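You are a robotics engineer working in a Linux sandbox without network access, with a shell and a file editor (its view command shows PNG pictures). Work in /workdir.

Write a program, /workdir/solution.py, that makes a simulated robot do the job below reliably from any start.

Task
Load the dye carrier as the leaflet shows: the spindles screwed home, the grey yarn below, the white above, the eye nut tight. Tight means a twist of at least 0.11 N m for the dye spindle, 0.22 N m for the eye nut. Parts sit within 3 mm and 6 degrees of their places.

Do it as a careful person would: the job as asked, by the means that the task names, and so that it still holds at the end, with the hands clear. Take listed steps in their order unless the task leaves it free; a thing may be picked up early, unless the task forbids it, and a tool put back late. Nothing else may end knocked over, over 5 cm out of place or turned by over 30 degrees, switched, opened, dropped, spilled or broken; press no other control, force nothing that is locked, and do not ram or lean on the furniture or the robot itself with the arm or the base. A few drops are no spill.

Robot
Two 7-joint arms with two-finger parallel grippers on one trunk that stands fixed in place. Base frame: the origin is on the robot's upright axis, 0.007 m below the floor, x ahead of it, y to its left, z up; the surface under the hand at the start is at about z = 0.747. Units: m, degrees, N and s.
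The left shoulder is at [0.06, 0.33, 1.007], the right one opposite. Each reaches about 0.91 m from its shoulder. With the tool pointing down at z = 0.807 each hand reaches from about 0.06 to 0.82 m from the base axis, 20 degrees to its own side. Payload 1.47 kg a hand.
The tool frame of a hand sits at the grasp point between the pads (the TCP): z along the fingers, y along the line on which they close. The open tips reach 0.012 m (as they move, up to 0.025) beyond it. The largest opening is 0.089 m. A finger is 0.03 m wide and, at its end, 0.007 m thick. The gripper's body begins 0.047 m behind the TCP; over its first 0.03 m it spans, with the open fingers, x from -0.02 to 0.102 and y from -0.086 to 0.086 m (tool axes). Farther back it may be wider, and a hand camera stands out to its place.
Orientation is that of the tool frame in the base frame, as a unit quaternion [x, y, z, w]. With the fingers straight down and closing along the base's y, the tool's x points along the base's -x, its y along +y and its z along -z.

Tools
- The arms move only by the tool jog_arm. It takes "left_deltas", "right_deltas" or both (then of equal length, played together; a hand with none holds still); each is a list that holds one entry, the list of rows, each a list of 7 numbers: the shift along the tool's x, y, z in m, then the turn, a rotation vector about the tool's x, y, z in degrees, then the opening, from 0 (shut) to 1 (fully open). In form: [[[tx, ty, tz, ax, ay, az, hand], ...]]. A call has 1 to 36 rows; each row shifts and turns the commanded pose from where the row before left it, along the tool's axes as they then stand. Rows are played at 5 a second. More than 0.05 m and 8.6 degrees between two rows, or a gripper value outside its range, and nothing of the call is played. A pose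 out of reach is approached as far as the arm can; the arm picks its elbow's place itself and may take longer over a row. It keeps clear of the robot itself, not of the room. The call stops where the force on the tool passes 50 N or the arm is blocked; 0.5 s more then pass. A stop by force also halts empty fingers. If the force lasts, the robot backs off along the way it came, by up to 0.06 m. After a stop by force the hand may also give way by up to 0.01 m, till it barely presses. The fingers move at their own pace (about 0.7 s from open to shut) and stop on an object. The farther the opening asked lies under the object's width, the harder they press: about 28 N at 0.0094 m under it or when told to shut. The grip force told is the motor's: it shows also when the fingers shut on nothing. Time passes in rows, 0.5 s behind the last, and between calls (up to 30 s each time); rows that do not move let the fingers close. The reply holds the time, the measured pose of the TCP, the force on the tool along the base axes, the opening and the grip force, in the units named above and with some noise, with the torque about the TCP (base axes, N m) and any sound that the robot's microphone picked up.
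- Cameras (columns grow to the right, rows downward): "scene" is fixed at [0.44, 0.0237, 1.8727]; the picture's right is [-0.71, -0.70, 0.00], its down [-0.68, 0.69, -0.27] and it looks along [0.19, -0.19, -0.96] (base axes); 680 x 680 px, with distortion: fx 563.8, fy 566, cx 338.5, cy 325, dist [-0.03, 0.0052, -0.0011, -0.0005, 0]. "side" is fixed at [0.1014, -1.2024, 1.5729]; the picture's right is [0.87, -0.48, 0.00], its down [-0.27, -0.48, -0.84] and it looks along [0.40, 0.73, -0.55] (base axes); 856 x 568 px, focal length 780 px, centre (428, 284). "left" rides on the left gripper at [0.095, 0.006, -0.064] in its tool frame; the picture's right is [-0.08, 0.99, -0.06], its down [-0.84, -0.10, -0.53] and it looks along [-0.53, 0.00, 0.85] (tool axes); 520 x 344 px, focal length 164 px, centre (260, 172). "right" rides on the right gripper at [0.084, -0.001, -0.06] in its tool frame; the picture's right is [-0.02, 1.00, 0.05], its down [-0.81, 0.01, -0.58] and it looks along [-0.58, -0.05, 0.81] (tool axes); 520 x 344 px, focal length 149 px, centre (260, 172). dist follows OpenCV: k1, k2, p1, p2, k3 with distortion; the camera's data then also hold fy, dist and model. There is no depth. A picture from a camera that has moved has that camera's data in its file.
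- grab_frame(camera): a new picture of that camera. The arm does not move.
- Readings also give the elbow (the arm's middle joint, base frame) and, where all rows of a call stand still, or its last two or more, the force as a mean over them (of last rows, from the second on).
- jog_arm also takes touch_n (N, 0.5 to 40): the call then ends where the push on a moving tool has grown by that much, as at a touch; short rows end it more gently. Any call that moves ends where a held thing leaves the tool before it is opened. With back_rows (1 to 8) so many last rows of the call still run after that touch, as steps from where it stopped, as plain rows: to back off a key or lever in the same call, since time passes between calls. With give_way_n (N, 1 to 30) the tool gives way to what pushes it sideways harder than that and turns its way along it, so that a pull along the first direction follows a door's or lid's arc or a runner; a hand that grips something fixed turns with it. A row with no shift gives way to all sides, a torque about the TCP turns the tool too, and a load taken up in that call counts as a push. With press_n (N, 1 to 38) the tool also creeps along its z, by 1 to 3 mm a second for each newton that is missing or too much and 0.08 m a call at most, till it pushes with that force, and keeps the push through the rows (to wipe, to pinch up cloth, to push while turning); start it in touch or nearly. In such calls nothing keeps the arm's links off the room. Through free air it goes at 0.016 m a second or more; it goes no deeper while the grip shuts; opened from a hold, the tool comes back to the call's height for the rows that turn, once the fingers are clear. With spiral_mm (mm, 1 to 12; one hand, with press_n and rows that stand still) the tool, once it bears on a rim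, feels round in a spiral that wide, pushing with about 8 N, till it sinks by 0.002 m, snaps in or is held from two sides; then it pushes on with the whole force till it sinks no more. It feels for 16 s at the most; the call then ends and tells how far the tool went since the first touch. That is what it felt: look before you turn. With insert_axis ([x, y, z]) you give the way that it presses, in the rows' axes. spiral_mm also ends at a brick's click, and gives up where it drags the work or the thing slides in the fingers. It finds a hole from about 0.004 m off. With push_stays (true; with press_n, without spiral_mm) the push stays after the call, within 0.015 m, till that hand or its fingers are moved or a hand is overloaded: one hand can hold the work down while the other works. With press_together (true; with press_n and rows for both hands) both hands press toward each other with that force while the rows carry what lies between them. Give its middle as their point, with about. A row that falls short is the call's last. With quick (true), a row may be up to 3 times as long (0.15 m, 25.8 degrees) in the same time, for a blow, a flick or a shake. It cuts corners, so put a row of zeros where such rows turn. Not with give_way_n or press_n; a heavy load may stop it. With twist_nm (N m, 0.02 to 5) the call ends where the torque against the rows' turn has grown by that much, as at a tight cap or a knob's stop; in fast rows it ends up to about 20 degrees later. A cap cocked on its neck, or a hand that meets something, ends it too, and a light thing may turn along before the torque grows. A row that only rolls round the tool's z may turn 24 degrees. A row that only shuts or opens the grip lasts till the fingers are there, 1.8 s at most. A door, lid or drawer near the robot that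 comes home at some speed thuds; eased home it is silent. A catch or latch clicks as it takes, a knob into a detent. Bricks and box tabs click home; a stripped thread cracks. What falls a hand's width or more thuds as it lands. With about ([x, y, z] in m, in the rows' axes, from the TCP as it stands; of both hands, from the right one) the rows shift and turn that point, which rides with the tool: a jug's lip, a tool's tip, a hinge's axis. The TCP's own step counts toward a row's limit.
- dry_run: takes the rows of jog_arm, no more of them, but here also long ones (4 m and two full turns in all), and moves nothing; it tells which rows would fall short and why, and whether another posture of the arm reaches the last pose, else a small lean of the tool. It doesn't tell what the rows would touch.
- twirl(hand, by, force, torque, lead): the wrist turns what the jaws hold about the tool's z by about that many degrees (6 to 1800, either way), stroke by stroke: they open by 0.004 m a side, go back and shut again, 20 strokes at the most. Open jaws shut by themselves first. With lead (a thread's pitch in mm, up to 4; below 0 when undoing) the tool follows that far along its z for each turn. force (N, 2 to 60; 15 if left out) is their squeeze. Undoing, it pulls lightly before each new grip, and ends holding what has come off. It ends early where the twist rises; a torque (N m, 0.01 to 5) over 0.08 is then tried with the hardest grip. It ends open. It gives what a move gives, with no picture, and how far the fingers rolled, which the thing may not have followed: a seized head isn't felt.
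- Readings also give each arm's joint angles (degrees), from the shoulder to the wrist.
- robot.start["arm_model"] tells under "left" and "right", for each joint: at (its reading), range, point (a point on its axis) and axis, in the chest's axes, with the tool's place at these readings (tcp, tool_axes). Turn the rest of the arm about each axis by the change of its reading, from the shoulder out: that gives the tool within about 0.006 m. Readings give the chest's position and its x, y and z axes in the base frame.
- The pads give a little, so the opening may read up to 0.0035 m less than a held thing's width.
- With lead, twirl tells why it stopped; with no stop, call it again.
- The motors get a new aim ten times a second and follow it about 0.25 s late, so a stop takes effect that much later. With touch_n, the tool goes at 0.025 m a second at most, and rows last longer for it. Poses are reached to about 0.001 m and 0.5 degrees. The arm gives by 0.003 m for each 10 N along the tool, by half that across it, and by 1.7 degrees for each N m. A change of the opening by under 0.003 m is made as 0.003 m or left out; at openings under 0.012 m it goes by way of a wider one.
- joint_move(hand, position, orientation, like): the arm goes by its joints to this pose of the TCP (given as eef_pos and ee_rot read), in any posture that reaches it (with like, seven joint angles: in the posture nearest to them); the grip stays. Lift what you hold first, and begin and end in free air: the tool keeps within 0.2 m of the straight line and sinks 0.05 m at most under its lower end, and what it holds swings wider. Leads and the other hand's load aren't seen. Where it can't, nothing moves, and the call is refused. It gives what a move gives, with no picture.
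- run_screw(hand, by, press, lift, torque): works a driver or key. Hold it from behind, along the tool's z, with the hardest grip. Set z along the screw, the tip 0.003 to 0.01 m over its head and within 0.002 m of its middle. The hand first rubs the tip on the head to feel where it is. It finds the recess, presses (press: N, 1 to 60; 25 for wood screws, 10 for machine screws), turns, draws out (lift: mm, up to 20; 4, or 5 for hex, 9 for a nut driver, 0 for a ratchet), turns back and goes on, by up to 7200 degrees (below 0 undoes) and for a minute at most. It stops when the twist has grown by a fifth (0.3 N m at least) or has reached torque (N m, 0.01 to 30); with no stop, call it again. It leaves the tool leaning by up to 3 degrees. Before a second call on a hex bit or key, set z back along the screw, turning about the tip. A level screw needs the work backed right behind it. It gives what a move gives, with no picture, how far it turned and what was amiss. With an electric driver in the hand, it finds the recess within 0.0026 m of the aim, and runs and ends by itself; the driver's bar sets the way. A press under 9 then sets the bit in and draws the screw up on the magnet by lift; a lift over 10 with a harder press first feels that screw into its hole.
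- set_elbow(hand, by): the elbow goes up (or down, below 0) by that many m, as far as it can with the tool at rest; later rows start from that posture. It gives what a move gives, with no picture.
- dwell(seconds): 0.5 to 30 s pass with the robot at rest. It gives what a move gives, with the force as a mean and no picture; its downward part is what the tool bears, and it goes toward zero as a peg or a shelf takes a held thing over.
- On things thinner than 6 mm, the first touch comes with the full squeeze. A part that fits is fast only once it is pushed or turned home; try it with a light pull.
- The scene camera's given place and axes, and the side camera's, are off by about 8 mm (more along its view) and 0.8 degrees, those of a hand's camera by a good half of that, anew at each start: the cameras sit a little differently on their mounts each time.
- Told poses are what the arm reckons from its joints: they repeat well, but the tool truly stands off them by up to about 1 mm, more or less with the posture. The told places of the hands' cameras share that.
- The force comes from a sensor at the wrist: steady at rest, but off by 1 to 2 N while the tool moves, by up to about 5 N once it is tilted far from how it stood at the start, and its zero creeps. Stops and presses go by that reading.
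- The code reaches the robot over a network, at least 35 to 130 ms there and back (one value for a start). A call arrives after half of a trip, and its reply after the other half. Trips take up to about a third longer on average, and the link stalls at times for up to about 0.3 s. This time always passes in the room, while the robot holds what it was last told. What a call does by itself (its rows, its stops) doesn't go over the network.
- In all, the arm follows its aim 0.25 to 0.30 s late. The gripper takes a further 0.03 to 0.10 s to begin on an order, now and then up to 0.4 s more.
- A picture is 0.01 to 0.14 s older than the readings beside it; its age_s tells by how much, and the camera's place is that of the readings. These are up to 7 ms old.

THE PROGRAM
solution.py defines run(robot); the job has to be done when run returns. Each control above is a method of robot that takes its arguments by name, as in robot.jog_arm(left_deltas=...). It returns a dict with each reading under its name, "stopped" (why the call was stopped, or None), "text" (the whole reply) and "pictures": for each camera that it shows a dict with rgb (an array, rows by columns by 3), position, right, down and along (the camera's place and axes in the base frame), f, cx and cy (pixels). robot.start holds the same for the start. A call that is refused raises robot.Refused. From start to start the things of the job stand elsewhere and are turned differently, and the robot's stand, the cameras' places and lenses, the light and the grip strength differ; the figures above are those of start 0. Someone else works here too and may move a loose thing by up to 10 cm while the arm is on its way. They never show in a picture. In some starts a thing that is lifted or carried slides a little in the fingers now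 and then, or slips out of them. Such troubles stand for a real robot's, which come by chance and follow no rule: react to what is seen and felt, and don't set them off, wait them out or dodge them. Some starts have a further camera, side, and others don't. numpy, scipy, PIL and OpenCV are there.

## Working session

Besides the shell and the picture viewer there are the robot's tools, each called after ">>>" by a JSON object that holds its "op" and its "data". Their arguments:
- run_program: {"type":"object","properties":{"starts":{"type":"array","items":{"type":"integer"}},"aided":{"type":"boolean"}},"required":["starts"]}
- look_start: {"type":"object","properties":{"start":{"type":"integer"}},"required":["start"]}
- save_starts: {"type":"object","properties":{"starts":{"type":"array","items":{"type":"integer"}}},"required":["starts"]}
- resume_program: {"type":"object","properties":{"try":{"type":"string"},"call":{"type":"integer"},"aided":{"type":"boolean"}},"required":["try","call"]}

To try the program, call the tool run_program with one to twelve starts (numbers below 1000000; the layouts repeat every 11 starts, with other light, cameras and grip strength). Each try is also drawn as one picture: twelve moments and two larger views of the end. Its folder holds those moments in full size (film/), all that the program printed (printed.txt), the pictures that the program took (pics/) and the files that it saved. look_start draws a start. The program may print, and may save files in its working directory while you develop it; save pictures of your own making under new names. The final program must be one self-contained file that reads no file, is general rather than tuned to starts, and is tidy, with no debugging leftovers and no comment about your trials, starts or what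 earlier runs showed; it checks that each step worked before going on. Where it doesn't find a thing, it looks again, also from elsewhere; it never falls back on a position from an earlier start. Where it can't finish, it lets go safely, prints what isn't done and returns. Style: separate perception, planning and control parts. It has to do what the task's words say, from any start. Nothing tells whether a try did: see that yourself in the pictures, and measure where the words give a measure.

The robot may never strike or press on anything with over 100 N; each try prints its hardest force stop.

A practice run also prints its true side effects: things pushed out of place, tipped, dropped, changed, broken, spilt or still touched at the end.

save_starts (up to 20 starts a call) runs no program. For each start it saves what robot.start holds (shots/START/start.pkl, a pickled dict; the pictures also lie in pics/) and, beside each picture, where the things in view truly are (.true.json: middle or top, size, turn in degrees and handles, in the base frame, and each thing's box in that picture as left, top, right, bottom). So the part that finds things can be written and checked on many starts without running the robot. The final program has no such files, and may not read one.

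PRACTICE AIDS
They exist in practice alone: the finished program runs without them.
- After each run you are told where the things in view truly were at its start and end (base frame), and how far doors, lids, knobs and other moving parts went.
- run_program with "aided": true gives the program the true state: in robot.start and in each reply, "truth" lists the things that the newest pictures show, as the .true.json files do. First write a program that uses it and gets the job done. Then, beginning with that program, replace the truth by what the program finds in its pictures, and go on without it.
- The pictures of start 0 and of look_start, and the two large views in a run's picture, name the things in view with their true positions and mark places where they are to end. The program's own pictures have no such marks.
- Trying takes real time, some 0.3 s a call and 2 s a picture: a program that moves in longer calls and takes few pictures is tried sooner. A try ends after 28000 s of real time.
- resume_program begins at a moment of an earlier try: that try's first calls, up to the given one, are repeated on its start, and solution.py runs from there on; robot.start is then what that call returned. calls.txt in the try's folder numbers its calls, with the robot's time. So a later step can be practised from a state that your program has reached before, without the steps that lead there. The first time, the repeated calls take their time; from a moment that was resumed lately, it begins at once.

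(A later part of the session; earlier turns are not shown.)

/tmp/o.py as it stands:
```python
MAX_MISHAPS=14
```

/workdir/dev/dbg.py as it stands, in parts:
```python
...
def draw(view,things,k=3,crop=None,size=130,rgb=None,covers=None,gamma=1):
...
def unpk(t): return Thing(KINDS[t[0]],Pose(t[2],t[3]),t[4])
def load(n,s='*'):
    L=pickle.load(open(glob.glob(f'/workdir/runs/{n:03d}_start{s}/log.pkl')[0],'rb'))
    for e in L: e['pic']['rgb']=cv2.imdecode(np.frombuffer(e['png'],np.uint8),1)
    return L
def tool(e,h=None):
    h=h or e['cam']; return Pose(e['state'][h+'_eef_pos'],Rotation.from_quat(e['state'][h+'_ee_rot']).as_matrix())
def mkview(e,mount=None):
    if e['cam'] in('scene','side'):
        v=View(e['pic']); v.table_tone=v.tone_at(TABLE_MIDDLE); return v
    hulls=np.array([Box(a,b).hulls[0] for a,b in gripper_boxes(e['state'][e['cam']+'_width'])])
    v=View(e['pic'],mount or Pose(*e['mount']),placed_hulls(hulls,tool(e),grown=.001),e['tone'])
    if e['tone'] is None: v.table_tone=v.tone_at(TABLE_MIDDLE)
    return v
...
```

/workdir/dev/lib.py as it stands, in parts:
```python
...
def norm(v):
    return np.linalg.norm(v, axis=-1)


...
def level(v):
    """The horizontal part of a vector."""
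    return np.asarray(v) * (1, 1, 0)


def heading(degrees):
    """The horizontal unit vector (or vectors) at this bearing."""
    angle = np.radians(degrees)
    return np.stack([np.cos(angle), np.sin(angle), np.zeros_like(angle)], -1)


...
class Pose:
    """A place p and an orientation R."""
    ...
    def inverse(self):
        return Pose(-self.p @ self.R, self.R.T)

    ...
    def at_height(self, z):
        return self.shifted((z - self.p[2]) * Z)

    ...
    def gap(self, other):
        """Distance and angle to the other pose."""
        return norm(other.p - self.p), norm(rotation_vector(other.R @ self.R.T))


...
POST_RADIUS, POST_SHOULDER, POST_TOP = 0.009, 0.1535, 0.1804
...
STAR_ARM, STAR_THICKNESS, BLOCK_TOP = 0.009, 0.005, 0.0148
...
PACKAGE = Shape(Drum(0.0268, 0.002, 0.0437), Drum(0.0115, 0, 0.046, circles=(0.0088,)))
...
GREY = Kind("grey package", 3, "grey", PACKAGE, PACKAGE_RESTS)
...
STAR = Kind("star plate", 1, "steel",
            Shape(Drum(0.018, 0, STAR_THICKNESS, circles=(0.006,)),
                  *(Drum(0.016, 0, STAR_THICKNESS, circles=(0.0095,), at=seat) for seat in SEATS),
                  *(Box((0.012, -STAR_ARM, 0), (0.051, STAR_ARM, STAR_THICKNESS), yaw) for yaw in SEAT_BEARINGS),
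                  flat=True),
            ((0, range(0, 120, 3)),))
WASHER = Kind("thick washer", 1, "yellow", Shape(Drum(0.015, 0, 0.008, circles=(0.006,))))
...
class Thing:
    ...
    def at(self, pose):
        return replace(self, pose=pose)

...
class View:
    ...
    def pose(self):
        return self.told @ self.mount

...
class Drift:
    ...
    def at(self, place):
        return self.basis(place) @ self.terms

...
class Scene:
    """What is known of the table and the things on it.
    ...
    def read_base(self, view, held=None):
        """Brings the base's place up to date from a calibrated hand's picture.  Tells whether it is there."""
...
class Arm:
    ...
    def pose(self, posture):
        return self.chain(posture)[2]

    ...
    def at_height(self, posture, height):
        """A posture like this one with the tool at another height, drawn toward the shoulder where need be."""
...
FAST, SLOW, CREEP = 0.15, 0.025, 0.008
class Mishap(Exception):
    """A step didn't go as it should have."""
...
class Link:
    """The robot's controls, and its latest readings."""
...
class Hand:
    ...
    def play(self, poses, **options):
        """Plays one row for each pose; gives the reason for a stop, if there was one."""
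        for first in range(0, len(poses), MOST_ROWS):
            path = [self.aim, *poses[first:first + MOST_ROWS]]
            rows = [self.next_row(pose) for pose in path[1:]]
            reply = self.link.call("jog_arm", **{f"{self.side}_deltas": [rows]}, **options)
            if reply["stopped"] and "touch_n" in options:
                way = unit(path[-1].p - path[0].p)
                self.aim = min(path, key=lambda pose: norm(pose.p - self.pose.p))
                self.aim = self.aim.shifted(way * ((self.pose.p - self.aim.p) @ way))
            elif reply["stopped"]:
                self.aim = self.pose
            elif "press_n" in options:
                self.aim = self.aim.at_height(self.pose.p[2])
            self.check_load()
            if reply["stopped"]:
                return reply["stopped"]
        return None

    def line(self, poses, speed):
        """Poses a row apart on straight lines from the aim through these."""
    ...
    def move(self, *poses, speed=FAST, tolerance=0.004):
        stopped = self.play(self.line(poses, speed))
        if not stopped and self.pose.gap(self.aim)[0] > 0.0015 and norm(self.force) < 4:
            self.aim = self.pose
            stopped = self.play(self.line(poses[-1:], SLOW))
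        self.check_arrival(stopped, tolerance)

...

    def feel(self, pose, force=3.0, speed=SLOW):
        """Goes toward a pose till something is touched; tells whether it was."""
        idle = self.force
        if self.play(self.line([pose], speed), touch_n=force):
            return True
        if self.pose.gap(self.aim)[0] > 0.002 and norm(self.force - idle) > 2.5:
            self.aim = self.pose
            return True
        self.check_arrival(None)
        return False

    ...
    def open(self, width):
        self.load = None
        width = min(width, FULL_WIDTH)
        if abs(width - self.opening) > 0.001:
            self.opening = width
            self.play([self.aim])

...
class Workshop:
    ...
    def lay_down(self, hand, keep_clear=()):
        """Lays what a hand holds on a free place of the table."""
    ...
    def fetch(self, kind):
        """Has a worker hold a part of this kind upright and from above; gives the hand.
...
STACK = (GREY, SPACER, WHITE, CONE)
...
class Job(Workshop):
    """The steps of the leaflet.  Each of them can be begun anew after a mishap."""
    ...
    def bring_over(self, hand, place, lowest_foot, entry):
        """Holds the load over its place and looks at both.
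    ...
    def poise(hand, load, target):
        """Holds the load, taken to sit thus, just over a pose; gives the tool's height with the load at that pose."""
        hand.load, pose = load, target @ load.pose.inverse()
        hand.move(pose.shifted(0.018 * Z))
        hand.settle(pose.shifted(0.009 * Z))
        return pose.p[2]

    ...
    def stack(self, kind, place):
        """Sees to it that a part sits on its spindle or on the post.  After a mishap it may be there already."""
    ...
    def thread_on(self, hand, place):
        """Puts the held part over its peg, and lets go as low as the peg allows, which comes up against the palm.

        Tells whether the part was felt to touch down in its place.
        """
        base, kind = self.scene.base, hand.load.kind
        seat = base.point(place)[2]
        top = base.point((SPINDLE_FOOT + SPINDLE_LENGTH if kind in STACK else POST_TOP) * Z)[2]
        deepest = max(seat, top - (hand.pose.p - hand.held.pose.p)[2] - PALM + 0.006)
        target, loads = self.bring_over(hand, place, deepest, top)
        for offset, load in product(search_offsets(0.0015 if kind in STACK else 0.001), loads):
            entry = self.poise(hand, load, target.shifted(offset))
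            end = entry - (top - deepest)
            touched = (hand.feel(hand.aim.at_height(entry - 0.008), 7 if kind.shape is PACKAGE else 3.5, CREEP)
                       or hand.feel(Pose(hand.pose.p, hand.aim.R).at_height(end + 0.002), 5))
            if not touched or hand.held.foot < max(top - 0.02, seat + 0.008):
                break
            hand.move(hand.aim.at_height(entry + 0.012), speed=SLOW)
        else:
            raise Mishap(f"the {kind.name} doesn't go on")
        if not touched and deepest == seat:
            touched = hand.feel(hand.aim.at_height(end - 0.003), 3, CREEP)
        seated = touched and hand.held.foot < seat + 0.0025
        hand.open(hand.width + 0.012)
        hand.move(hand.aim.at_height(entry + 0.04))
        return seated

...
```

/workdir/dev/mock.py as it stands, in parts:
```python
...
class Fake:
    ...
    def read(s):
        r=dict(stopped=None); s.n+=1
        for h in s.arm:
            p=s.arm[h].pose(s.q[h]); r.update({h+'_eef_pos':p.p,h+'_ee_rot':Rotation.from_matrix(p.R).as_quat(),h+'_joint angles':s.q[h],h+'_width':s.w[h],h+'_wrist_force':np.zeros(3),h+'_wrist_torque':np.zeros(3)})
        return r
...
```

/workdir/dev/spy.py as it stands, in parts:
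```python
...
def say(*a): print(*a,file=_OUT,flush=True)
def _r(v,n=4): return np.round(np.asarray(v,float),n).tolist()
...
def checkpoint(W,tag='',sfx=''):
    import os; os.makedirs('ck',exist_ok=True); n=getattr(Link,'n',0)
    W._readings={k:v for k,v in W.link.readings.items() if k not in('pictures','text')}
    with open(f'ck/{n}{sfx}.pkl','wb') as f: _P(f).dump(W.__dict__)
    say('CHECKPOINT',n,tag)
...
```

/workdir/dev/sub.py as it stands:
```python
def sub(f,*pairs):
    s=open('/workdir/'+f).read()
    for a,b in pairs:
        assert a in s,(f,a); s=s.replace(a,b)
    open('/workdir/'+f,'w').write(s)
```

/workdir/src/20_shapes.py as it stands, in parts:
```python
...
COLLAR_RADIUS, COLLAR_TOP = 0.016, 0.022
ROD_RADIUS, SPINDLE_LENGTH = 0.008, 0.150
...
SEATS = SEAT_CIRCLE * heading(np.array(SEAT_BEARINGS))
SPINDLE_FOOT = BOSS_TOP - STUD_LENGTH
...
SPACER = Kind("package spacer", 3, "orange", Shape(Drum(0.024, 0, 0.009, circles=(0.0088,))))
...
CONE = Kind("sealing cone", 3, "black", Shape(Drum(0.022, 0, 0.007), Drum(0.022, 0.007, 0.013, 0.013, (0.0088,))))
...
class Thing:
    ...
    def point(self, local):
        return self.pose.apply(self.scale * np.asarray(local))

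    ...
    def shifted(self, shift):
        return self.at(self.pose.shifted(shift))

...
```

```bash
cd /workdir; cat > dev/tries.py <<'E'
import glob,sys,re,collections
c=collections.defaultdict(list)
for d in sorted(glob.glob(f'/workdir/runs/{sys.argv[1]}_*')):
    for blk in re.split(r'CHECKPOINT \d+ step \d+ ',open(d+'/trace.txt').read())[1:]:
        n=len(re.findall(r'(?:thread_on|start_screw)/poise/move',blk))
        if n: c[blk.split('\n')[0]].append(n)
for k,v in c.items(): print(k,sorted(collections.Counter(v).items()))
E
python3 dev/tries.py '02[89]'; python3 - <<'E'
import re
L=[l.split() for l in open('/workdir/runs/029_start38/trace.txt').read().split('\n')[833:992]]
for a,b in zip(L,L[1:]):
    if len(b)>6 and b[3].endswith('thread_on/feel') and 'poise' in a[3]: print('(%.1f,%.1f) -> (%.1f,%.1f) z%.1f F'%tuple((float(x)-o)*1000 for x,o in zip(a[4:6]+b[4:7],(.5275,-.0405,.5275,-.0405,.9325))),*[round(float(x)-float(y),1) for x,y in zip(b[8:11],a[8:11])])
E
```

```text
start_screw dye spindle [(1, 66), (2, 3), (5, 1), (9, 1)]
stack grey package [(1, 61), (2, 3), (3, 3), (6, 2)]
stack package spacer [(1, 37), (2, 14), (3, 1), (4, 3), (5, 2), (6, 4), (7, 3), (9, 2), (11, 1), (12, 1), (14, 1)]
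stack white package [(1, 66), (2, 2), (4, 1)]
stack sealing cone [(1, 40), (2, 6), (3, 1), (4, 6), (5, 7), (6, 2), (7, 3), (9, 1), (14, 2), (22, 1)]
stack star plate [(1, 20), (4, 1), (6, 1), (7, 1)]
stack thick washer [(1, 15), (2, 5), (4, 2)]
start_screw eye nut [(1, 21), (2, 1)]
(2.3,1.9) -> (1.8,1.3) z-4.2 F -0.3 -0.4 0.2
(3.1,1.9) -> (2.7,2.1) z-2.7 F -0.3 0.0 0.4
(2.6,3.0) -> (2.4,2.3) z-4.1 F -0.8 -0.4 0.2
(0.9,2.5) -> (1.6,1.9) z-5.2 F -0.3 -0.9 0.9
(0.5,1.7) -> (0.9,1.2) z-7.7 F 0.4 -1.9 0.6
(1.1,0.6) -> (0.8,0.3) z-8.6 F 0.1 -0.3 0.1
(2.6,0.6) -> (2.1,0.2) z-9.0 F -1.7 -0.2 -0.3
(4.7,2.7) -> (4.4,2.8) z-0.9 F -0.8 0.1 0.0
(3.6,4.3) -> (3.1,4.3) z-1.2 F -0.2 0.1 0.9
(2.4,4.9) -> (2.3,4.8) z-1.0 F -0.6 -0.3 0.7
(0.6,4.2) -> (1.0,3.4) z-2.6 F 0.6 -1.0 0.4
(-0.9,2.8) -> (0.5,2.2) z-3.9 F 0.5 -0.7 0.5
(-1.5,1.1) -> (0.4,1.3) z-3.9 F 1.6 0.2 0.2
(-0.4,-0.4) -> (0.6,0.3) z-7.4 F 2.6 1.0 1.1
(2.1,-1.6) -> (0.9,-0.2) z-4.8 F 0.1 2.7 -1.4
(3.1,-0.6) -> (2.6,0.2) z-3.5 F -1.1 0.9 0.4
(4.6,1.0) -> (4.3,0.7) z-2.0 F -2.3 0.9 0.1
(1.4,0.8) -> (1.4,0.4) z-3.6 F -0.2 -0.3 0.0
(2.7,0.0) -> (2.5,-0.1) z-2.5 F -0.7 -0.5 0.3
(2.2,1.2) -> (2.1,0.7) z-2.5 F -0.2 -0.6 -0.2
(0.7,1.5) -> (0.7,0.5) z-3.8 F 0.4 -0.5 0.2
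(0.1,0.3) -> (0.0,0.0) z-7.8 F 0.8 -0.5 -0.4
```

```bash
cd /workdir && grep "CHECKPOINT.*step [345] " runs/029_start3[78]/trace.txt; cat build.sh; cat > dev/x_thread.py <<'E'
def _exp(self):
    place=SEATS[0]+(SPINDLE_FOOT+COLLAR_TOP)*Z
    for kind in (CONE,SPACER):
        hand=self.fetch(kind); base=self.scene.base
        top=base.point((SPINDLE_FOOT+SPINDLE_LENGTH)*Z)[2]
        for name,opt in (('t8',dict(touch_n=8)),('g1t6',dict(touch_n=6,give_way_n=1)),('g2t10',dict(touch_n=10,give_way_n=2)),('spiral',None)):
            target,loads=self.bring_over(hand,place,top-.03,top); out=[]
            for off in ((0,0),(2,0),(0,2),(-2,0),(0,-2),(2.2,2.2),(-2.2,-2.2)):
                entry=self.poise(hand,loads[0],target.shifted(np.array([*off,0])/1000)); p0=hand.pose; a0=hand.aim
                try:
                    if opt: st=hand.play(hand.line([hand.aim.at_height(entry-.008)],CREEP)+[hand.aim.at_height(entry-z) for z in (.012,.016,.02,.024)],**opt)
                    else:
                        hand.feel(hand.aim.at_height(entry+.002),3,CREEP)
                        st=hand.play([hand.aim]*8,press_n=5,spiral_mm=4)
                except Refusal as e: out.append(str(e)[:150]); break
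                out.append(f"{off}:z{(hand.pose.p[2]-entry)*1000:.0f} at{_r((hand.pose.p-p0.p)[:2]*1000+off,1)} r{hand.pose.gap(p0)[1]:.1f}")
                hand.aim=hand.pose; hand.play(hand.line([hand.aim.at_height(entry+.012)],SLOW),touch_n=15); hand.move(a0.at_height(entry+.015))
            print(kind.name,name,*out); say('RES',kind.name,name,*out)
        self.bring_over(hand,place,top-.03,top)
        self.lay_down(hand)
Job.run=_exp
E
K=$(grep "CHECKPOINT.*step 5 " runs/029_start37/trace.txt | cut -d' ' -f2); echo "MAX_MISHAPS=3; RESUME=('029_start37',$K)" > /tmp/o.py; ./build.sh dev/spy.py /tmp/o.py dev/x_thread.py; echo $K
```

```text
runs/029_start37/trace.txt:CHECKPOINT 87 step 3 run_spindle_down 
runs/029_start37/trace.txt:CHECKPOINT 127 step 4 tighten_spindle 
runs/029_start37/trace.txt:CHECKPOINT 150 step 5 start_screw dye spindle
runs/029_start38/trace.txt:CHECKPOINT 111 step 3 run_spindle_down 
runs/029_start38/trace.txt:CHECKPOINT 150 step 4 tighten_spindle 
runs/029_start38/trace.txt:CHECKPOINT 187 step 5 start_screw dye spindle
#!/bin/bash
# usage: build.sh [extra dev files...]  -> dev/lib.py (clean) and solution.py (clean + extras)
cd /workdir
python3 - "$@" <<'P'
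import glob,sys
s='\n\n\n'.join(open(f).read().strip('\n') for f in sorted(glob.glob('src/*.py')))+'\n'
open('dev/lib.py','w').write(s)
open('solution.py','w').write(s+''.join('\n\n'+open(f).read() for f in sys.argv[1:]))
P
150
```

>>> {"op": "resume_program", "data": {"try": "029_start37", "call": 150, "aided": true}}

```text
start 37: the program ran to its end; ended at 878 s after 393 calls; force stops 0; side effects: none; picture: runs/030_start37/film.png
truly, at the start (base frame, m): carrier base middle [0.511, -0.063, 0.834], turned -97.0 degrees; grey trial package middle [0.724, 0.553, 0.77], turned -179.0 degrees; white trial package middle [0.35, -0.134, 0.77], turned -162.0 degrees; package spacer middle [0.521, -0.246, 0.753], turned 72.0 degrees; sealing cone middle [0.736, 0.429, 0.755], turned 51.0 degrees; grey trial package middle [0.356, -0.335, 0.77], turned 34.0 degrees; white trial package middle [0.557, 0.352, 0.77], turned -71.0 degrees; package spacer middle [0.542, 0.517, 0.753], turned 59.0 degrees; sealing cone middle [0.608, -0.218, 0.755], turned 108.0 degrees; grey trial package middle [0.728, 0.308, 0.77], turned 70.0 degrees; white trial package middle [0.723, -0.043, 0.77], turned 58.0 degrees; package spacer middle [0.721, -0.182, 0.753], turned -165.0 degrees; sealing cone middle [0.817, 0.068, 0.755], turned 18.0 degrees; star plate middle [0.714, -0.341, 0.765], turned -91.0 degrees; thick washer middle [0.887, 0.245, 0.752], turned 103.0 degrees; dye spindle middle [0.565, 0.118, 0.76], turned -77.0 degrees
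truly, at the end (base frame, m): carrier base middle [0.507, -0.063, 0.834], turned -95.0 degrees; grey trial package middle [0.724, 0.553, 0.77], turned -179.0 degrees; white trial package middle [0.35, -0.134, 0.77], turned -162.0 degrees; package spacer middle [0.48, -0.364, 0.753], turned 108.0 degrees; sealing cone middle [0.736, 0.429, 0.755], turned 51.0 degrees; grey trial package middle [0.356, -0.335, 0.77], turned 34.0 degrees; white trial package middle [0.557, 0.352, 0.77], turned -71.0 degrees; package spacer middle [0.542, 0.517, 0.753], turned 59.0 degrees; sealing cone middle [0.401, 0.208, 0.755], turned -153.0 degrees; grey trial package middle [0.728, 0.308, 0.77], turned 70.0 degrees; white trial package middle [0.723, -0.043, 0.77], turned 58.0 degrees; package spacer middle [0.721, -0.182, 0.753], turned -165.0 degrees; sealing cone middle [0.817, 0.068, 0.755], turned 18.0 degrees; star plate middle [0.714, -0.341, 0.765], turned -91.0 degrees; thick washer middle [0.887, 0.245, 0.752], turned 103.0 degrees; dye spindle middle [0.565, 0.118, 0.76], turned -77.0 degrees
sealing cone t8 (0, 0):z-24 at[-0.6, 0.5] r0.0 (2, 0):z-3 at[1.3, 0.7] r0.2 (0, 2):z-10 at[-0.3, 2.4] r0.0 (-2, 0):z-2 at[-1.5, 2.0] r0.3 (0, -2):z2 at[0.7, -1.4] r0.0 (2.2, 2.2):z-6 at[0.7, 3.4] r0.4 (-2.2, -2.2):z2 at[-2.0, -1.6] r0.0
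sealing cone g1t6 (0, 0):z-10 at[0.1, 2.0] r0.3 (2, 0):z-9 at[0.7, 1.8] r0.6 (0, 2):z-10 at[-0.1, 2.3] r0.0 (-2, 0):z-4 at[-0.4, 2.5] r0.5 (0, -2):z2 at[0.7, -1.5] r0.0 (2.2, 2.2):z-9 at[0.7, 2.1] r0.0 (-2.2, -2.2):z2 at[-0.9, -1.4] r0.2
sealing cone g2t10 (0, 0):z-10 at[0.2, 2.2] r0.4 (2, 0):z-10 at[0.4, 1.6] r0.4 (0, 2):z-10 at[0.5, 2.6] r0.1 (-2, 0):z-10 at[-0.5, 2.2] r0.7 (0, -2):z2 at[0.6, -1.6] r0.4 (2.2, 2.2):z-7 at[1.1, 3.0] r0.1 (-2.2, -2.2):z2 at[-1.2, -0.9] r0.4
sealing cone spiral (0, 0):z-10 at[0.2, 2.3] r1.1 (2, 0):z-10 at[1.3, 1.9] r0.7 (0, 2):z-10 at[-0.1, 2.0] r1.1 (-2, 0):z-10 at[0.4, 1.8] r1.1 (0, -2):z-10 at[0.2, 2.0] r0.8 (2.2, 2.2):z-10 at[0.3, 2.2] r0.6 (-2.2, -2.2):z-10 at[0.2, 1.2] r1.2
package spacer t8 (0, 0):z-22 at[0.6, 0.9] r0.3 (2, 0):z-23 at[0.8, 1.6] r0.5 (0, 2):z-24 at[0.2, 1.9] r0.0 (-2, 0):z-23 at[-1.3, 1.2] r0.4 (0, -2):z-0 at[1.2, -2.0] r0.2 (2.2, 2.2):z-4 at[1.2, 2.4] r0.0 (-2.2, -2.2):z-11 at[-1.3, 0.6] r0.6
package spacer g1t6 (0, 0):z-11 at[-0.3, 1.5] r0.1 (2, 0):z-4 at[1.4, -0.2] r0.2 (0, 2):z-12 at[0.4, 0.7] r0.0 (-2, 0):z-12 at[0.1, 1.4] r0.4 (0, -2):z-10 at[0.0, 0.6] r0.4 (2.2, 2.2):z-2 at[2.2, 1.7] r0.8 (-2.2, -2.2):z-10 at[-0.3, -0.4] r0.5
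package spacer g2t10 (0, 0):z-10 at[-0.7, 0.2] r0.0 (2, 0):z-12 at[0.3, 0.8] r0.2 (0, 2):z-24 at[0.3, 1.5] r0.0 (-2, 0):z-23 at[-1.3, 2.3] r0.2 (0, -2):z-22 at[-0.3, 0.8] r0.4 (2.2, 2.2):z-13 at[-0.7, 2.2] r0.1 (-2.2, -2.2):z-2 at[-1.1, -1.2] r0.5
package spacer spiral (0, 0):z-16 at[-3.6, -0.1] r2.1 (2, 0):z-14 at[-4.0, 0.7] r1.4 (0, 2):z-14 at[-3.7, 0.5] r0.5 (-2, 0):z-15 at[-4.1, 0.7] r0.8 (0, -2):z-15 at[-3.6, 0.8] r0.7 (2.2, 2.2):z-15 at[-4.9, 0.3] r0.2 (-2.2, -2.2):z-15 at[-4.5, -0.1] r0.8
```

```bash
cd /workdir && grep "LOAD\|BASE" runs/030_start37/trace.txt | cut -c1-150; grep "_exp " runs/030_start37/trace.txt | sed 's/ [^ ]*_exp / /; s/ w .*q7 [^ ]*//' | awk 'NR%2==1' | cut -c1-200 | sed -n '1,28p'
```

```text
   LOAD sealing cone d [0.0, 0.0, -2.3] rot -0.5 sc=0.76 TRUE [0.8, 0.8, 0.0]
   LOAD sealing cone d [0.4, 0.0, 0.3] rot 0.2 sc=0.76 TRUE [0.6, -0.5, 1.0]
   BASE True carrier base m=[0.5133, -0.0635, 0.8346] yaw=113.5 z=[0.0, 0.0, 1.0] s=0.9512 sc=0.92 moved [4.5, -2.5, 0.0]
   LOAD sealing cone d [-4.1, 0.0, 10.5] rot -10.7 sc=0.44 TRUE [0.1, -0.0, 0.0]
   BASE True carrier base m=[0.5125, -0.063, 0.8346] yaw=113.5 z=[0.0, 0.0, 1.0] s=0.9512 sc=0.91 moved [-0.7, 0.4, 0.0]
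   LOAD sealing cone d [-4.2, 0.0, 10.1] rot -11.1 sc=0.47 TRUE [0.7, -0.4, -0.7]
   BASE True carrier base m=[0.5126, -0.0632, 0.8346] yaw=113.4 z=[0.0, 0.0, 1.0] s=0.9512 sc=0.91 moved [0.0, -0.1, 0.0]
   LOAD sealing cone d [-4.7, 0.0, 11.1] rot -11.2 sc=0.46 TRUE [0.9, -0.8, -1.0]
   BASE True carrier base m=[0.5123, -0.0632, 0.8346] yaw=113.4 z=[0.0, 0.0, 1.0] s=0.9512 sc=0.90 moved [-0.3, -0.1, 0.0]
   LOAD sealing cone d [-2.5, -0.0, 8.6] rot -10.3 sc=0.42 TRUE [0.3, -0.6, -1.1]
   BASE True carrier base m=[0.5127, -0.063, 0.8346] yaw=113.4 z=[0.0, 0.0, 1.0] s=0.9512 sc=0.91 moved [0.4, 0.3, 0.0]
   LOAD package spacer d [-3.0, -0.0, 0.8] rot -2.0 sc=0.82 TRUE [-0.9, -0.0, 0.1]
   LOAD package spacer d [-0.8, 0.0, 0.9] rot -0.2 sc=0.73 TRUE [-1.0, 0.1, 0.2]
   BASE True carrier base m=[0.5125, -0.0633, 0.8346] yaw=113.5 z=[0.0, 0.0, 1.0] s=0.9512 sc=0.90 moved [-0.2, -0.3, 0.0]
   LOAD package spacer d [4.6, 0.0, -1.5] rot 7.0 sc=0.53 TRUE [-1.1, -0.1, -0.8]
   BASE True carrier base m=[0.5119, -0.0631, 0.8346] yaw=114.0 z=[0.0, 0.0, 1.0] s=0.9512 sc=0.91 moved [-0.7, 0.2, 0.0]
   LOAD package spacer d [1.8, 0.0, -2.4] rot 4.1 sc=0.40 TRUE [-1.6, -0.5, -1.1]
   BASE True carrier base m=[0.5121, -0.0635, 0.8346] yaw=113.9 z=[0.0, 0.0, 1.0] s=0.9512 sc=0.90 moved [0.2, -0.4, 0.0]
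   LOAD package spacer d [-2.4, -0.0, 2.3] rot -0.0 sc=0.56 TRUE [0.3, -0.4, -4.0]
   BASE True carrier base m=[0.512, -0.0631, 0.8346] yaw=114.0 z=[0.0, 0.0, 1.0] s=0.9512 sc=0.91 moved [-0.1, 0.5, 0.0]
   LOAD package spacer d [-2.6, 0.0, 2.2] rot 2.6 sc=0.52 TRUE [-0.5, -0.7, -4.2]
   BASE True carrier base m=[0.5084, -0.0629, 0.8346] yaw=116.1 z=[0.0, 0.0, 1.0] s=0.9512 sc=0.91 moved [-3.6, 0.2, 0.0]
169 308.6 r 0.4896 -0.0091 0.9058 F -0.1 0.6 0.2 T -0.07 0.0 -0.01 
174 316.3 r 0.491 -0.0087 0.9275 F -2.3 1.3 0.7 T -0.11 0.02 0.0  stopped in row 12 (right hand): TOUCH
180 324.1 r 0.4894 -0.007 0.9207 F -0.3 0.5 0.3 T -0.1 0.02 0.01  stopped in row 14 (right hand): TOUCH
188 333.8 r 0.4884 -0.0069 0.928 F 1.5 3.5 1.0 T -0.03 -0.01 -0.01  stopped in row 12 (right hand): TOUCH
194 340.8 r 0.4901 -0.0104 0.9322 F 0.2 0.5 0.9 T -0.06 0.02 -0.02  stopped in row 9 (right hand): TOUCH
201 349.4 r 0.491 -0.0058 0.9242 F -1.9 0.9 0.1 T -0.02 0.06 0.0  stopped in row 13 (right hand): TOUCH
207 356.5 r 0.488 -0.0108 0.9325 F 0.3 0.4 0.9 T -0.04 0.03 0.0  stopped in row 9 (right hand): TOUCH
214 364.5 r 0.4895 -0.0071 0.9207 F -0.3 0.9 1.5 T -0.05 0.03 -0.01  stopped in row 14 (right hand): TOUCH
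219 371.8 r 0.4897 -0.0067 0.9209 F -0.7 0.6 1.2 T -0.03 0.01 -0.01  stopped in row 13 (right hand): TOUCH
225 380.0 r 0.4894 -0.0065 0.9207 F 0.1 0.9 1.3 T -0.08 0.02 0.0  stopped in row 14 (right hand): TOUCH
230 386.9 r 0.4887 -0.0068 0.9259 F 1.6 1.7 -1.1 T -0.06 0.05 -0.01  stopped in row 12 (right hand): TOUCH
235 393.1 r 0.4893 -0.0103 0.932 F 0.0 0.5 1.1 T -0.05 -0.01 -0.02  stopped in row 9 (right hand): TOUCH
240 399.9 r 0.4898 -0.0069 0.9213 F -0.9 1.1 0.7 T -0.14 0.05 -0.02  stopped in row 13 (right hand): TOUCH
248 408.8 r 0.4877 -0.0104 0.9323 F 0.1 0.5 0.6 T -0.08 0.01 -0.01  stopped in row 9 (right hand): TOUCH
255 417.0 r 0.4896 -0.0071 0.9203 F -0.4 0.7 1.4 T -0.05 0.0 0.0  stopped in row 15 (right hand): TOUCH
260 424.6 r 0.4894 -0.0069 0.9205 F -0.4 1.1 1.0 T -0.09 0.04 -0.02  stopped in row 15 (right hand): TOUCH
266 432.9 r 0.4894 -0.0068 0.9205 F -0.2 0.5 0.4 T -0.06 0.0 -0.01  stopped in row 14 (right hand): TOUCH
272 441.3 r 0.4892 -0.0069 0.9204 F 0.0 0.5 1.2 T -0.05 0.02 -0.01  stopped in row 15 (right hand): TOUCH
277 448.0 r 0.4899 -0.0103 0.9318 F 0.0 0.8 1.1 T -0.12 0.01 -0.02  stopped in row 11 (right hand): TOUCH
282 455.0 r 0.4904 -0.0056 0.9235 F -1.1 0.3 0.1 T -0.1 0.06 0.0  stopped in row 14 (right hand): TOUCH
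288 462.5 r 0.488 -0.01 0.9318 F 0.3 1.1 0.7 T -0.08 0.0 -0.02  stopped in row 12 (right hand): TOUCH
296 473.2 r 0.4892 -0.0072 0.9205 F -0.3 1.2 0.9 T -0.07 0.01 -0.01  the right tool went since the first touch: [-0.0001, 0.0004, -0.0077] stopped in row 8 (right hand): it sank and bears again, or is
304 483.7 r 0.4896 -0.007 0.9207 F -0.6 1.2 1.1 T -0.02 -0.02 -0.01  the right tool went since the first touch: [-0.0009, -0.0001, -0.0067] stopped in row 8 (right hand): it sank and bears again, or i
310 497.2 r 0.4891 -0.0074 0.9201 F 0.3 1.3 0.6 T -0.01 -0.02 0.0  the right tool went since the first touch: [-0.0003, -0.0005, -0.0002] stopped in row 8 (right hand): it sank and bears again, or is 
316 507.6 r 0.4891 -0.0071 0.9204 F 0.5 0.8 1.0 T -0.05 0.01 -0.01  the right tool went since the first touch: [0.0015, 0.001, -0.0094] stopped in row 8 (right hand): it sank and bears again, or is he
322 520.0 r 0.4891 -0.0069 0.9205 F 0.3 0.3 1.1 T -0.02 -0.04 -0.01  the right tool went since the first touch: [0.0, 0.0035, -0.0119] stopped in row 8 (right hand): it sank and bears again, or is hel
328 532.2 r 0.4896 -0.0067 0.9203 F -0.6 0.4 1.0 T -0.09 0.01 -0.01  the right tool went since the first touch: [-0.0012, -0.0014, -0.0041] stopped in row 8 (right hand): it sank and bears again, or i
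334 542.9 r 0.4893 -0.0072 0.92 F 0.4 0.7 1.2 T -0.05 0.0 0.0  the right tool went since the first touch: [0.0021, 0.0029, -0.0119] stopped in row 8 (right hand): it sank and bears again, or is held f
```

```bash
cd /workdir && python3 - <<'E'
import sys; sys.path.insert(0,'dev')
from sub import sub
sub('src/70_hand.py',
("""            if reply["stopped"] and "touch_n" in options:
""","""            if "give_way_n" in options or reply["stopped"] and "touch_n" not in options:
                self.aim = self.pose
            elif reply["stopped"]:
"""),
("""            elif reply["stopped"]:
                self.aim = self.pose
            elif "press_n" ""","""            elif "press_n" """),
("def feel(self, pose, force=3.0, speed=SLOW):","def feel(self, pose, force=3.0, speed=SLOW, **options):"),
("if self.play(self.line([pose], speed), touch_n=force):","if self.play(self.line([pose], speed), touch_n=force, **options):"))
sub('src/90_load.py',
("""        Tells whether the part was felt to touch down in its place.
""","""        A thin ring that has tilted in the pads binds on the peg, and slides down once it is let go.
        Tells whether the part was felt to touch down in its place.
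"""),
("""        target, loads = self.bring_over(hand, place, deepest, top)
""","""        caught = top - 0.006 if kind in (SPACER, CONE, WASHER) else max(top - 0.02, seat + 0.008)
        target, loads = self.bring_over(hand, place, deepest, top)
"""),
("""            touched = (hand.feel(hand.aim.at_height(entry - 0.008), 7 if kind.shape is PACKAGE else 3.5, CREEP)
                       or hand.feel(Pose(hand.pose.p, hand.aim.R).at_height(end + 0.002), 5))
            if not touched or hand.held.foot < max(top - 0.02, seat + 0.008):
""","""            touched = (hand.feel(hand.aim.at_height(entry - 0.008), 6 if kind in STACK else 3.5, CREEP, give_way_n=1.5)
                       or hand.feel(hand.aim.at_height(end + 0.002), 5))
            if not touched or hand.held.foot < caught:
"""))
E
./build.sh; python3 - <<'E'
exec(open('/workdir/dev/dbg.py').read())
import lib
rng=np.random.default_rng(0); tr=[];fa=[]
sc=[]
_f=lib.fit
def f2(*a,**k):
    r=_f(*a,**k); sc.append(r.score); return r
lib.fit=f2
for s in (24,35,38,41):
  for i,e in enumerate(load(29,s)):
    if e['cam']!='scene' and ('tighten_spindle/look' in e['tag'] or 'bring_over' in e['tag']):
        for d in (0,.07):
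            S=Scene(); th=[unpk(t) for t in e['things']]; S.base=th[0]; S.table=e['table']
            S.mounted=[t.at(S.base.pose.inverse()@t.pose) for t in th[1:] if norm(level(t.middle-S.base.middle))<.07]
            held=unpk(e['load']) if e['load'] else None; held=held and held.at(tool(e)@held.pose)
            p=S.base.middle; S.base.pose=S.base.pose.shifted(d*heading(rng.uniform(0,360))); sc.clear(); S.read_base(mkview(e),held)
            if not d: tr.append(max(sc))
            elif norm(S.base.middle-p)>.01: fa.append(max(sc))
print(np.sort(tr)[:12],np.sort(fa)[-12:],len(fa))
E
cat > dev/x_thread.py <<'E'
def _exp(self):
    bo=self.bring_over; off=[0]
    def bo2(*a):
        t,l=bo(*a); return t.shifted(off[0]),l
    self.bring_over=bo2
    h=SPINDLE_FOOT+COLLAR_TOP
    for k,kind in enumerate((GREY,SPACER,CONE,SPACER,CONE,SPACER,CONE,STAR,WASHER)):
        off[0]=(.0025 if k<5 else .0045 if k<7 else .001)*heading(k*137); n=Link.n
        place=SEATS[0]+h*Z if kind in STACK else (POST_SHOULDER+(kind is WASHER)*STAR_THICKNESS)*Z; h+=kind.shape.height
        del self.bring_over; checkpoint(self,f'step {k} {kind.name}'); self.bring_over=bo2
        self.stack(kind,place)
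Job.run=_exp
Mishap.__init__=Exception.__init__
E
./build.sh dev/spy.py /tmp/o.py dev/x_thread.py
```

```text
[0.5417 0.5467 0.5518 0.554  0.5605 0.5833 0.6686 0.6765 0.6783 0.7043 0.7259 0.7304] [0.3811 0.3876 0.4008 0.4064 0.4085 0.4128 0.4493 0.4695 0.4951 0.5342 0.5545 0.6536] 89
```

>>> {"op": "resume_program", "data": {"try": "029_start37", "call": 150, "aided": true}}

```text
start 37: the program ran to its end; ended at 607 s after 235 calls; force stops 0; side effects: none; picture: runs/031_start37/film.png
truly, at the start (base frame, m): carrier base middle [0.511, -0.063, 0.834], turned -97.0 degrees; grey trial package middle [0.724, 0.553, 0.77], turned -179.0 degrees; white trial package middle [0.35, -0.134, 0.77], turned -162.0 degrees; package spacer middle [0.521, -0.246, 0.753], turned 72.0 degrees; sealing cone middle [0.736, 0.429, 0.755], turned 51.0 degrees; grey trial package middle [0.356, -0.335, 0.77], turned 34.0 degrees; white trial package middle [0.557, 0.352, 0.77], turned -71.0 degrees; package spacer middle [0.542, 0.517, 0.753], turned 59.0 degrees; sealing cone middle [0.608, -0.218, 0.755], turned 108.0 degrees; grey trial package middle [0.728, 0.308, 0.77], turned 70.0 degrees; white trial package middle [0.723, -0.043, 0.77], turned 58.0 degrees; package spacer middle [0.721, -0.182, 0.753], turned -165.0 degrees; sealing cone middle [0.817, 0.068, 0.755], turned 18.0 degrees; star plate middle [0.714, -0.341, 0.765], turned -91.0 degrees; thick washer middle [0.887, 0.245, 0.752], turned 103.0 degrees; dye spindle middle [0.565, 0.118, 0.76], turned -77.0 degrees
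truly, at the end (base frame, m): carrier base middle [0.511, -0.063, 0.834], turned -97.0 degrees; grey trial package middle [0.724, 0.553, 0.77], turned -179.0 degrees; white trial package middle [0.35, -0.134, 0.77], turned -162.0 degrees; package spacer middle [0.489, -0.008, 0.833], turned 145.0 degrees; sealing cone middle [0.489, -0.009, 0.864], turned -33.0 degrees; grey trial package middle [0.489, -0.008, 0.807], turned 131.0 degrees; white trial package middle [0.557, 0.352, 0.77], turned -71.0 degrees; package spacer middle [0.49, -0.009, 0.902], turned 19.0 degrees; sealing cone middle [0.489, -0.008, 0.843], turned -172.0 degrees; grey trial package middle [0.728, 0.308, 0.77], turned 70.0 degrees; white trial package middle [0.723, -0.043, 0.77], turned 58.0 degrees; package spacer middle [0.489, -0.009, 0.853], turned -92.0 degrees; sealing cone middle [0.817, 0.068, 0.755], turned 18.0 degrees; star plate middle [0.714, -0.341, 0.765], turned -91.0 degrees; thick washer middle [0.887, 0.245, 0.752], turned 103.0 degrees; dye spindle middle [0.565, 0.118, 0.76], turned -77.0 degrees
} isn't down in its place")
<run_path>.Mishap: the package spacer isn't down in its place
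```

```bash
cd /workdir && grep "CHECKP\|thread_on/\|poise/settle/move\|PEG\|SEATED" runs/031_start37/trace.txt | grep -v "poise/move\|PIC\|/open" | sed 's/ T [-0-9. ]* w .*q7 [^ ]*//; s/_th2.//; s/stopped in row.*: //' | cut -c1-130
```

```text
CHECKPOINT 152 step 0 grey package
166 300.7 r poise/settle/move 0.4926 -0.0087 0.9641 F 0.0 0.7 -0.1 
167 303.6 r thread_on/feel 0.4908 -0.0082 0.9509 F -0.8 0.6 0.0  TOUCH
168 305.0 r thread_on/move 0.4915 -0.0081 0.9677 F 0.1 0.7 -0.2 
170 306.8 r poise/settle/move 0.4923 -0.0099 0.9632 F 0.0 0.6 -0.4 
171 309.4 r thread_on/feel 0.4912 -0.0091 0.9516 F -0.9 0.7 0.1  TOUCH
172 310.6 r thread_on/move 0.4919 -0.0091 0.9659 F -0.1 0.4 -0.3 
174 312.4 r poise/settle/move 0.494 -0.0087 0.9647 F 0.0 0.4 -0.3 
175 315.1 r thread_on/feel 0.4942 -0.0085 0.9546 F 0.0 0.5 1.0  TOUCH
176 316.3 r thread_on/move 0.4943 -0.0086 0.967 F -0.3 0.7 0.0 
178 317.9 r poise/settle/move 0.4934 -0.0105 0.9628 F 0.0 0.7 -0.2 
179 320.2 r thread_on/feel 0.4937 -0.0104 0.9546 F -0.4 0.5 1.0  TOUCH
180 321.5 r thread_on/move 0.4944 -0.0103 0.9657 F 0.1 0.5 0.0 
182 323.1 r poise/settle/move 0.493 -0.0077 0.9639 F 0.2 0.5 -0.3 
183 325.7 r thread_on/feel 0.493 -0.0074 0.9545 F -0.3 0.4 0.9  TOUCH
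184 326.9 r thread_on/move 0.4931 -0.0075 0.9671 F 0.1 0.6 -0.2 
186 328.5 r poise/settle/move 0.4934 -0.0088 0.9622 F -0.2 0.6 -0.2 
187 330.9 r thread_on/feel 0.4932 -0.0091 0.9545 F 0.0 0.7 0.7  TOUCH
188 332.1 r thread_on/move 0.4932 -0.0088 0.9658 F 0.2 0.7 -0.1 
190 333.8 r poise/settle/move 0.4914 -0.0075 0.9645 F 0.0 0.6 -0.1 
191 336.7 r thread_on/feel 0.4904 -0.0075 0.9512 F -0.6 0.5 -0.2  TOUCH
192 338.1 r thread_on/move 0.4909 -0.008 0.9679 F 0.2 0.4 -0.3 
194 339.8 r poise/settle/move 0.4917 -0.0086 0.9628 F 0.0 0.2 -0.4 
195 342.5 r thread_on/feel 0.491 -0.0084 0.9512 F -1.0 0.3 -0.2  TOUCH
196 343.7 r thread_on/move 0.4917 -0.0084 0.9658 F -0.2 0.7 0.0 
198 345.3 r poise/settle/move 0.4906 -0.0088 0.9653 F 0.1 0.3 -0.2 
199 348.1 r thread_on/feel 0.4902 -0.0081 0.9506 F -2.2 0.9 4.6 
200 352.2 r thread_on/feel 0.4897 -0.0082 0.8654 F -4.0 1.1 1.7 
202 355.2 r thread_on/move 0.491 -0.0097 0.9945 F 0.1 0.5 0.0 
203 356.1 r thread_on/move 0.4899 -0.0078 0.9947 F 0.4 0.4 0.1 
   SEATED False
   PEG grey package -0.006 sc 0.89 true [-0.6, 0.9, 0.2]
CHECKPOINT 204 step 1 package spacer
220 377.0 r poise/settle/move 0.4869 -0.0077 0.9405 F 0.1 0.8 0.2 
221 379.8 r thread_on/feel 0.4881 -0.0083 0.9234 F 2.9 0.2 1.3 
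222 382.8 r thread_on/feel 0.4881 -0.0082 0.8682 F 2.8 0.3 1.4 
224 385.3 r thread_on/move 0.4876 -0.0076 0.9702 F 0.4 0.5 0.1 
   SEATED False
   PEG package spacer -0.002 sc 0.92 true [-0.2, 1.1, -0.0]
CHECKPOINT 225 step 2 sealing cone
241 406.4 r poise/settle/move 0.4895 -0.0111 0.9392 F 0.3 0.8 0.1 
242 409.3 r thread_on/feel 0.4889 -0.0096 0.9227 F 0.0 3.3 1.2 
243 412.1 r thread_on/feel 0.4894 -0.0106 0.8679 F -0.4 1.0 0.4 
245 414.6 r thread_on/move 0.4889 -0.0111 0.9702 F -0.1 0.3 0.2 
246 415.4 r thread_on/move 0.4893 -0.0096 0.9711 F 0.2 0.5 -0.1 
   SEATED False
   PEG sealing cone 0.0 sc 0.86 true [-1.4, 1.1, -0.5]
CHECKPOINT 247 step 3 package spacer
263 435.7 r poise/settle/move 0.491 -0.0072 0.9393 F 0.0 0.7 -0.4 
264 438.6 r thread_on/feel 0.4901 -0.0076 0.9263 F -0.8 0.0 0.1  TOUCH
265 440.1 r thread_on/move 0.49 -0.0074 0.9435 F -0.4 0.5 -0.2 
267 441.7 r poise/settle/move 0.4924 -0.0075 0.9405 F 0.0 0.7 0.1 
268 444.3 r thread_on/feel 0.4928 -0.0073 0.9303 F -0.2 0.3 0.8  TOUCH
269 445.5 r thread_on/move 0.4932 -0.0069 0.9428 F -0.4 0.9 -0.1 
271 447.1 r poise/settle/move 0.4922 -0.006 0.9397 F 0.1 0.4 0.1 
272 447.9 r thread_on/poise/settle 0.4921 -0.0062 0.9396 F 0.0 0.7 0.1 
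273 450.6 r thread_on/feel 0.4915 -0.0065 0.9285 F -0.8 0.0 0.3  TOUCH
274 451.8 r thread_on/move 0.4921 -0.0063 0.9428 F -0.2 0.5 -0.1 
276 453.4 r poise/settle/move 0.4901 -0.006 0.9404 F -0.1 0.6 0.2 
277 456.2 r thread_on/feel 0.49 -0.0057 0.9276 F 0.1 0.8 0.2  TOUCH
278 457.7 r thread_on/move 0.4901 -0.0059 0.9435 F -0.2 0.2 -0.1 
280 459.3 r poise/settle/move 0.4902 -0.0081 0.9401 F 0.2 0.6 0.4 
281 460.3 r thread_on/poise/settle 0.4893 -0.0072 0.9397 F 0.0 0.4 0.0 
282 463.1 r thread_on/feel 0.4894 -0.0072 0.9228 F -0.2 0.7 -0.1 
283 466.5 r thread_on/feel 0.4891 -0.0076 0.8766 F -0.4 0.7 -0.1 
284 468.1 r thread_on/feel 0.4893 -0.0074 0.8737 F -0.5 0.6 0.4  TOUCH
286 470.6 r thread_on/move 0.4891 -0.0079 0.97 F 0.0 0.6 0.0 
   SEATED True
   PEG package spacer -0.006 sc 0.91 true [-0.3, 1.1, 0.1]
CHECKPOINT 287 step 4 sealing cone
306 497.3 l poise/settle/move 0.4859 -0.0101 0.9418 F -0.5 0.0 -1.0 
307 499.9 l thread_on/feel 0.4865 -0.0107 0.9318 F -0.7 0.5 0.0  TOUCH
308 501.1 l thread_on/move 0.4864 -0.0112 0.9446 F -0.7 0.3 -1.3 
310 502.8 l poise/settle/move 0.4879 -0.011 0.9414 F -0.7 0.3 -0.8 
311 503.6 l thread_on/poise/settle 0.4869 -0.0098 0.9415 F -0.5 0.4 -1.0 
312 504.4 l thread_on/poise/settle 0.487 -0.0099 0.9415 F -0.6 0.3 -1.1 
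313 505.2 l thread_on/poise/settle 0.4878 -0.0109 0.9413 F -0.6 0.4 -1.1 
314 506.0 l thread_on/poise/settle 0.4877 -0.0108 0.9413 F -0.5 0.5 -0.8 
315 508.9 l thread_on/feel 0.4884 -0.0085 0.9237 F 0.6 2.6 -0.7 
316 511.1 l thread_on/feel 0.4886 -0.0081 0.8868 F 0.7 3.6 0.5 
317 512.6 l thread_on/feel 0.489 -0.0082 0.8837 F -0.4 3.6 0.4  TOUCH
319 514.8 l thread_on/move 0.4875 -0.0096 0.9719 F -0.3 0.2 -1.2 
320 515.7 l thread_on/move 0.4896 -0.0084 0.9734 F -0.7 0.4 -0.9 
   SEATED True
   PEG sealing cone 0.006 sc 0.82 true [0.6, 0.7, -0.4]
CHECKPOINT 321 step 5 package spacer
337 539.6 l poise/settle/move 0.4931 -0.0126 0.9412 F -0.3 0.5 -1.1 
338 542.5 l thread_on/feel 0.4944 -0.0124 0.9297 F -0.7 0.6 -0.4  TOUCH
339 543.8 l thread_on/move 0.4941 -0.0128 0.9437 F -0.5 0.4 -1.3 
341 545.4 l poise/settle/move 0.4948 -0.0122 0.9407 F -0.6 0.5 -1.3 
342 548.2 l thread_on/feel 0.495 -0.0121 0.9295 F -0.7 0.4 -0.2  TOUCH
343 549.4 l thread_on/move 0.4945 -0.0121 0.9442 F -0.6 0.4 -1.4 
345 551.0 l poise/settle/move 0.494 -0.0108 0.9407 F -0.5 0.6 -1.3 
346 553.8 l thread_on/feel 0.494 -0.0109 0.9295 F -0.7 0.8 -0.4  TOUCH
347 555.0 l thread_on/move 0.4941 -0.0117 0.944 F -0.5 0.7 -1.5 
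349 556.7 l poise/settle/move 0.4923 -0.0112 0.9405 F -0.5 0.8 -1.2 
350 559.5 l thread_on/feel 0.493 -0.0115 0.9298 F -0.7 0.8 -0.4  TOUCH
351 560.7 l thread_on/move 0.4929 -0.0122 0.9434 F -0.4 0.3 -1.4 
353 562.4 l poise/settle/move 0.4915 -0.0118 0.9406 F -0.3 0.4 -1.4 
354 565.1 l thread_on/feel 0.4919 -0.0125 0.9295 F -0.6 1.0 -0.8  TOUCH
355 566.3 l thread_on/move 0.4917 -0.0125 0.9443 F -0.4 0.5 -1.8 
357 567.9 l poise/settle/move 0.4926 -0.0139 0.9412 F -0.7 0.4 -1.9 
358 570.5 l thread_on/feel 0.4929 -0.0138 0.9303 F -0.5 0.4 -0.4  TOUCH
359 571.8 l thread_on/move 0.493 -0.0138 0.9441 F -0.3 0.6 -1.6 
361 573.4 l poise/settle/move 0.494 -0.0135 0.9412 F -0.6 0.7 -1.4 
362 576.1 l thread_on/feel 0.4942 -0.0133 0.9301 F -0.7 0.7 -0.9  TOUCH
363 577.3 l thread_on/move 0.494 -0.0137 0.9438 F -0.4 0.6 -1.8 
365 579.1 l poise/settle/move 0.4962 -0.0119 0.9413 F -0.4 0.6 -1.4 
366 581.9 l thread_on/feel 0.4963 -0.0119 0.9295 F -0.6 1.0 -0.6  TOUCH
367 583.1 l thread_on/move 0.4961 -0.0123 0.9435 F -0.4 0.7 -1.8 
369 584.7 l poise/settle/move 0.4948 -0.0098 0.9405 F -0.5 0.9 -1.8 
370 587.5 l thread_on/feel 0.4951 -0.0103 0.9293 F -0.7 1.0 -0.8  TOUCH
371 588.7 l thread_on/move 0.4949 -0.01 0.9443 F -0.4 0.7 -1.8 
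373 590.4 l poise/settle/move 0.4936 -0.0088 0.9409 F -0.7 0.7 -1.7 
374 593.2 l thread_on/feel 0.4938 -0.009 0.9292 F -0.6 1.0 -0.7  TOUCH
375 594.4 l thread_on/move 0.4935 -0.0093 0.9436 F -0.5 0.6 -2.1 
377 596.0 l poise/settle/move 0.492 -0.0097 0.9414 F -0.5 0.8 -1.7 
378 598.9 l thread_on/feel 0.4913 -0.0095 0.9257 F -2.1 1.8 1.3 
379 599.9 l thread_on/feel 0.4908 -0.0092 0.9248 F -0.4 0.8 -1.7  TOUCH
381 601.9 l thread_on/move 0.4918 -0.0096 0.9722 F -0.4 0.6 -1.6 
   SEATED False
   PEG package spacer 0.024 sc 0.95 true [0.0, 0.4, -21.9]
   PEG package spacer 0.026 sc 0.78 true [-1.9, 2.2, -21.9]
```

```bash
cd /workdir && python3 - <<'E'
exec(open('dev/dbg.py').read())
L=load(31,37); ims=[]
for e in L[-2:]:
    v=mkview(e); ims.append(draw(v,[],k=5,crop=np.array([.49,-.009,.895]),size=110,rgb=e['pic']['rgb']))
cv2.imwrite('v/a.png',np.hstack(ims)[...,::-1])
print([t for t in L[-1]['truth'] if 'spacer' in t['name'] and t['centre'][2]>.89])
E
```

```text
[{'name': 'package spacer', 'centre': [0.49, -0.009, 0.902], 'size': [0.046, 0.046, 0.009], 'yaw': 19.0, 'tilt': 22, 'foot_top_z': [0.887, 0.918]}]
```

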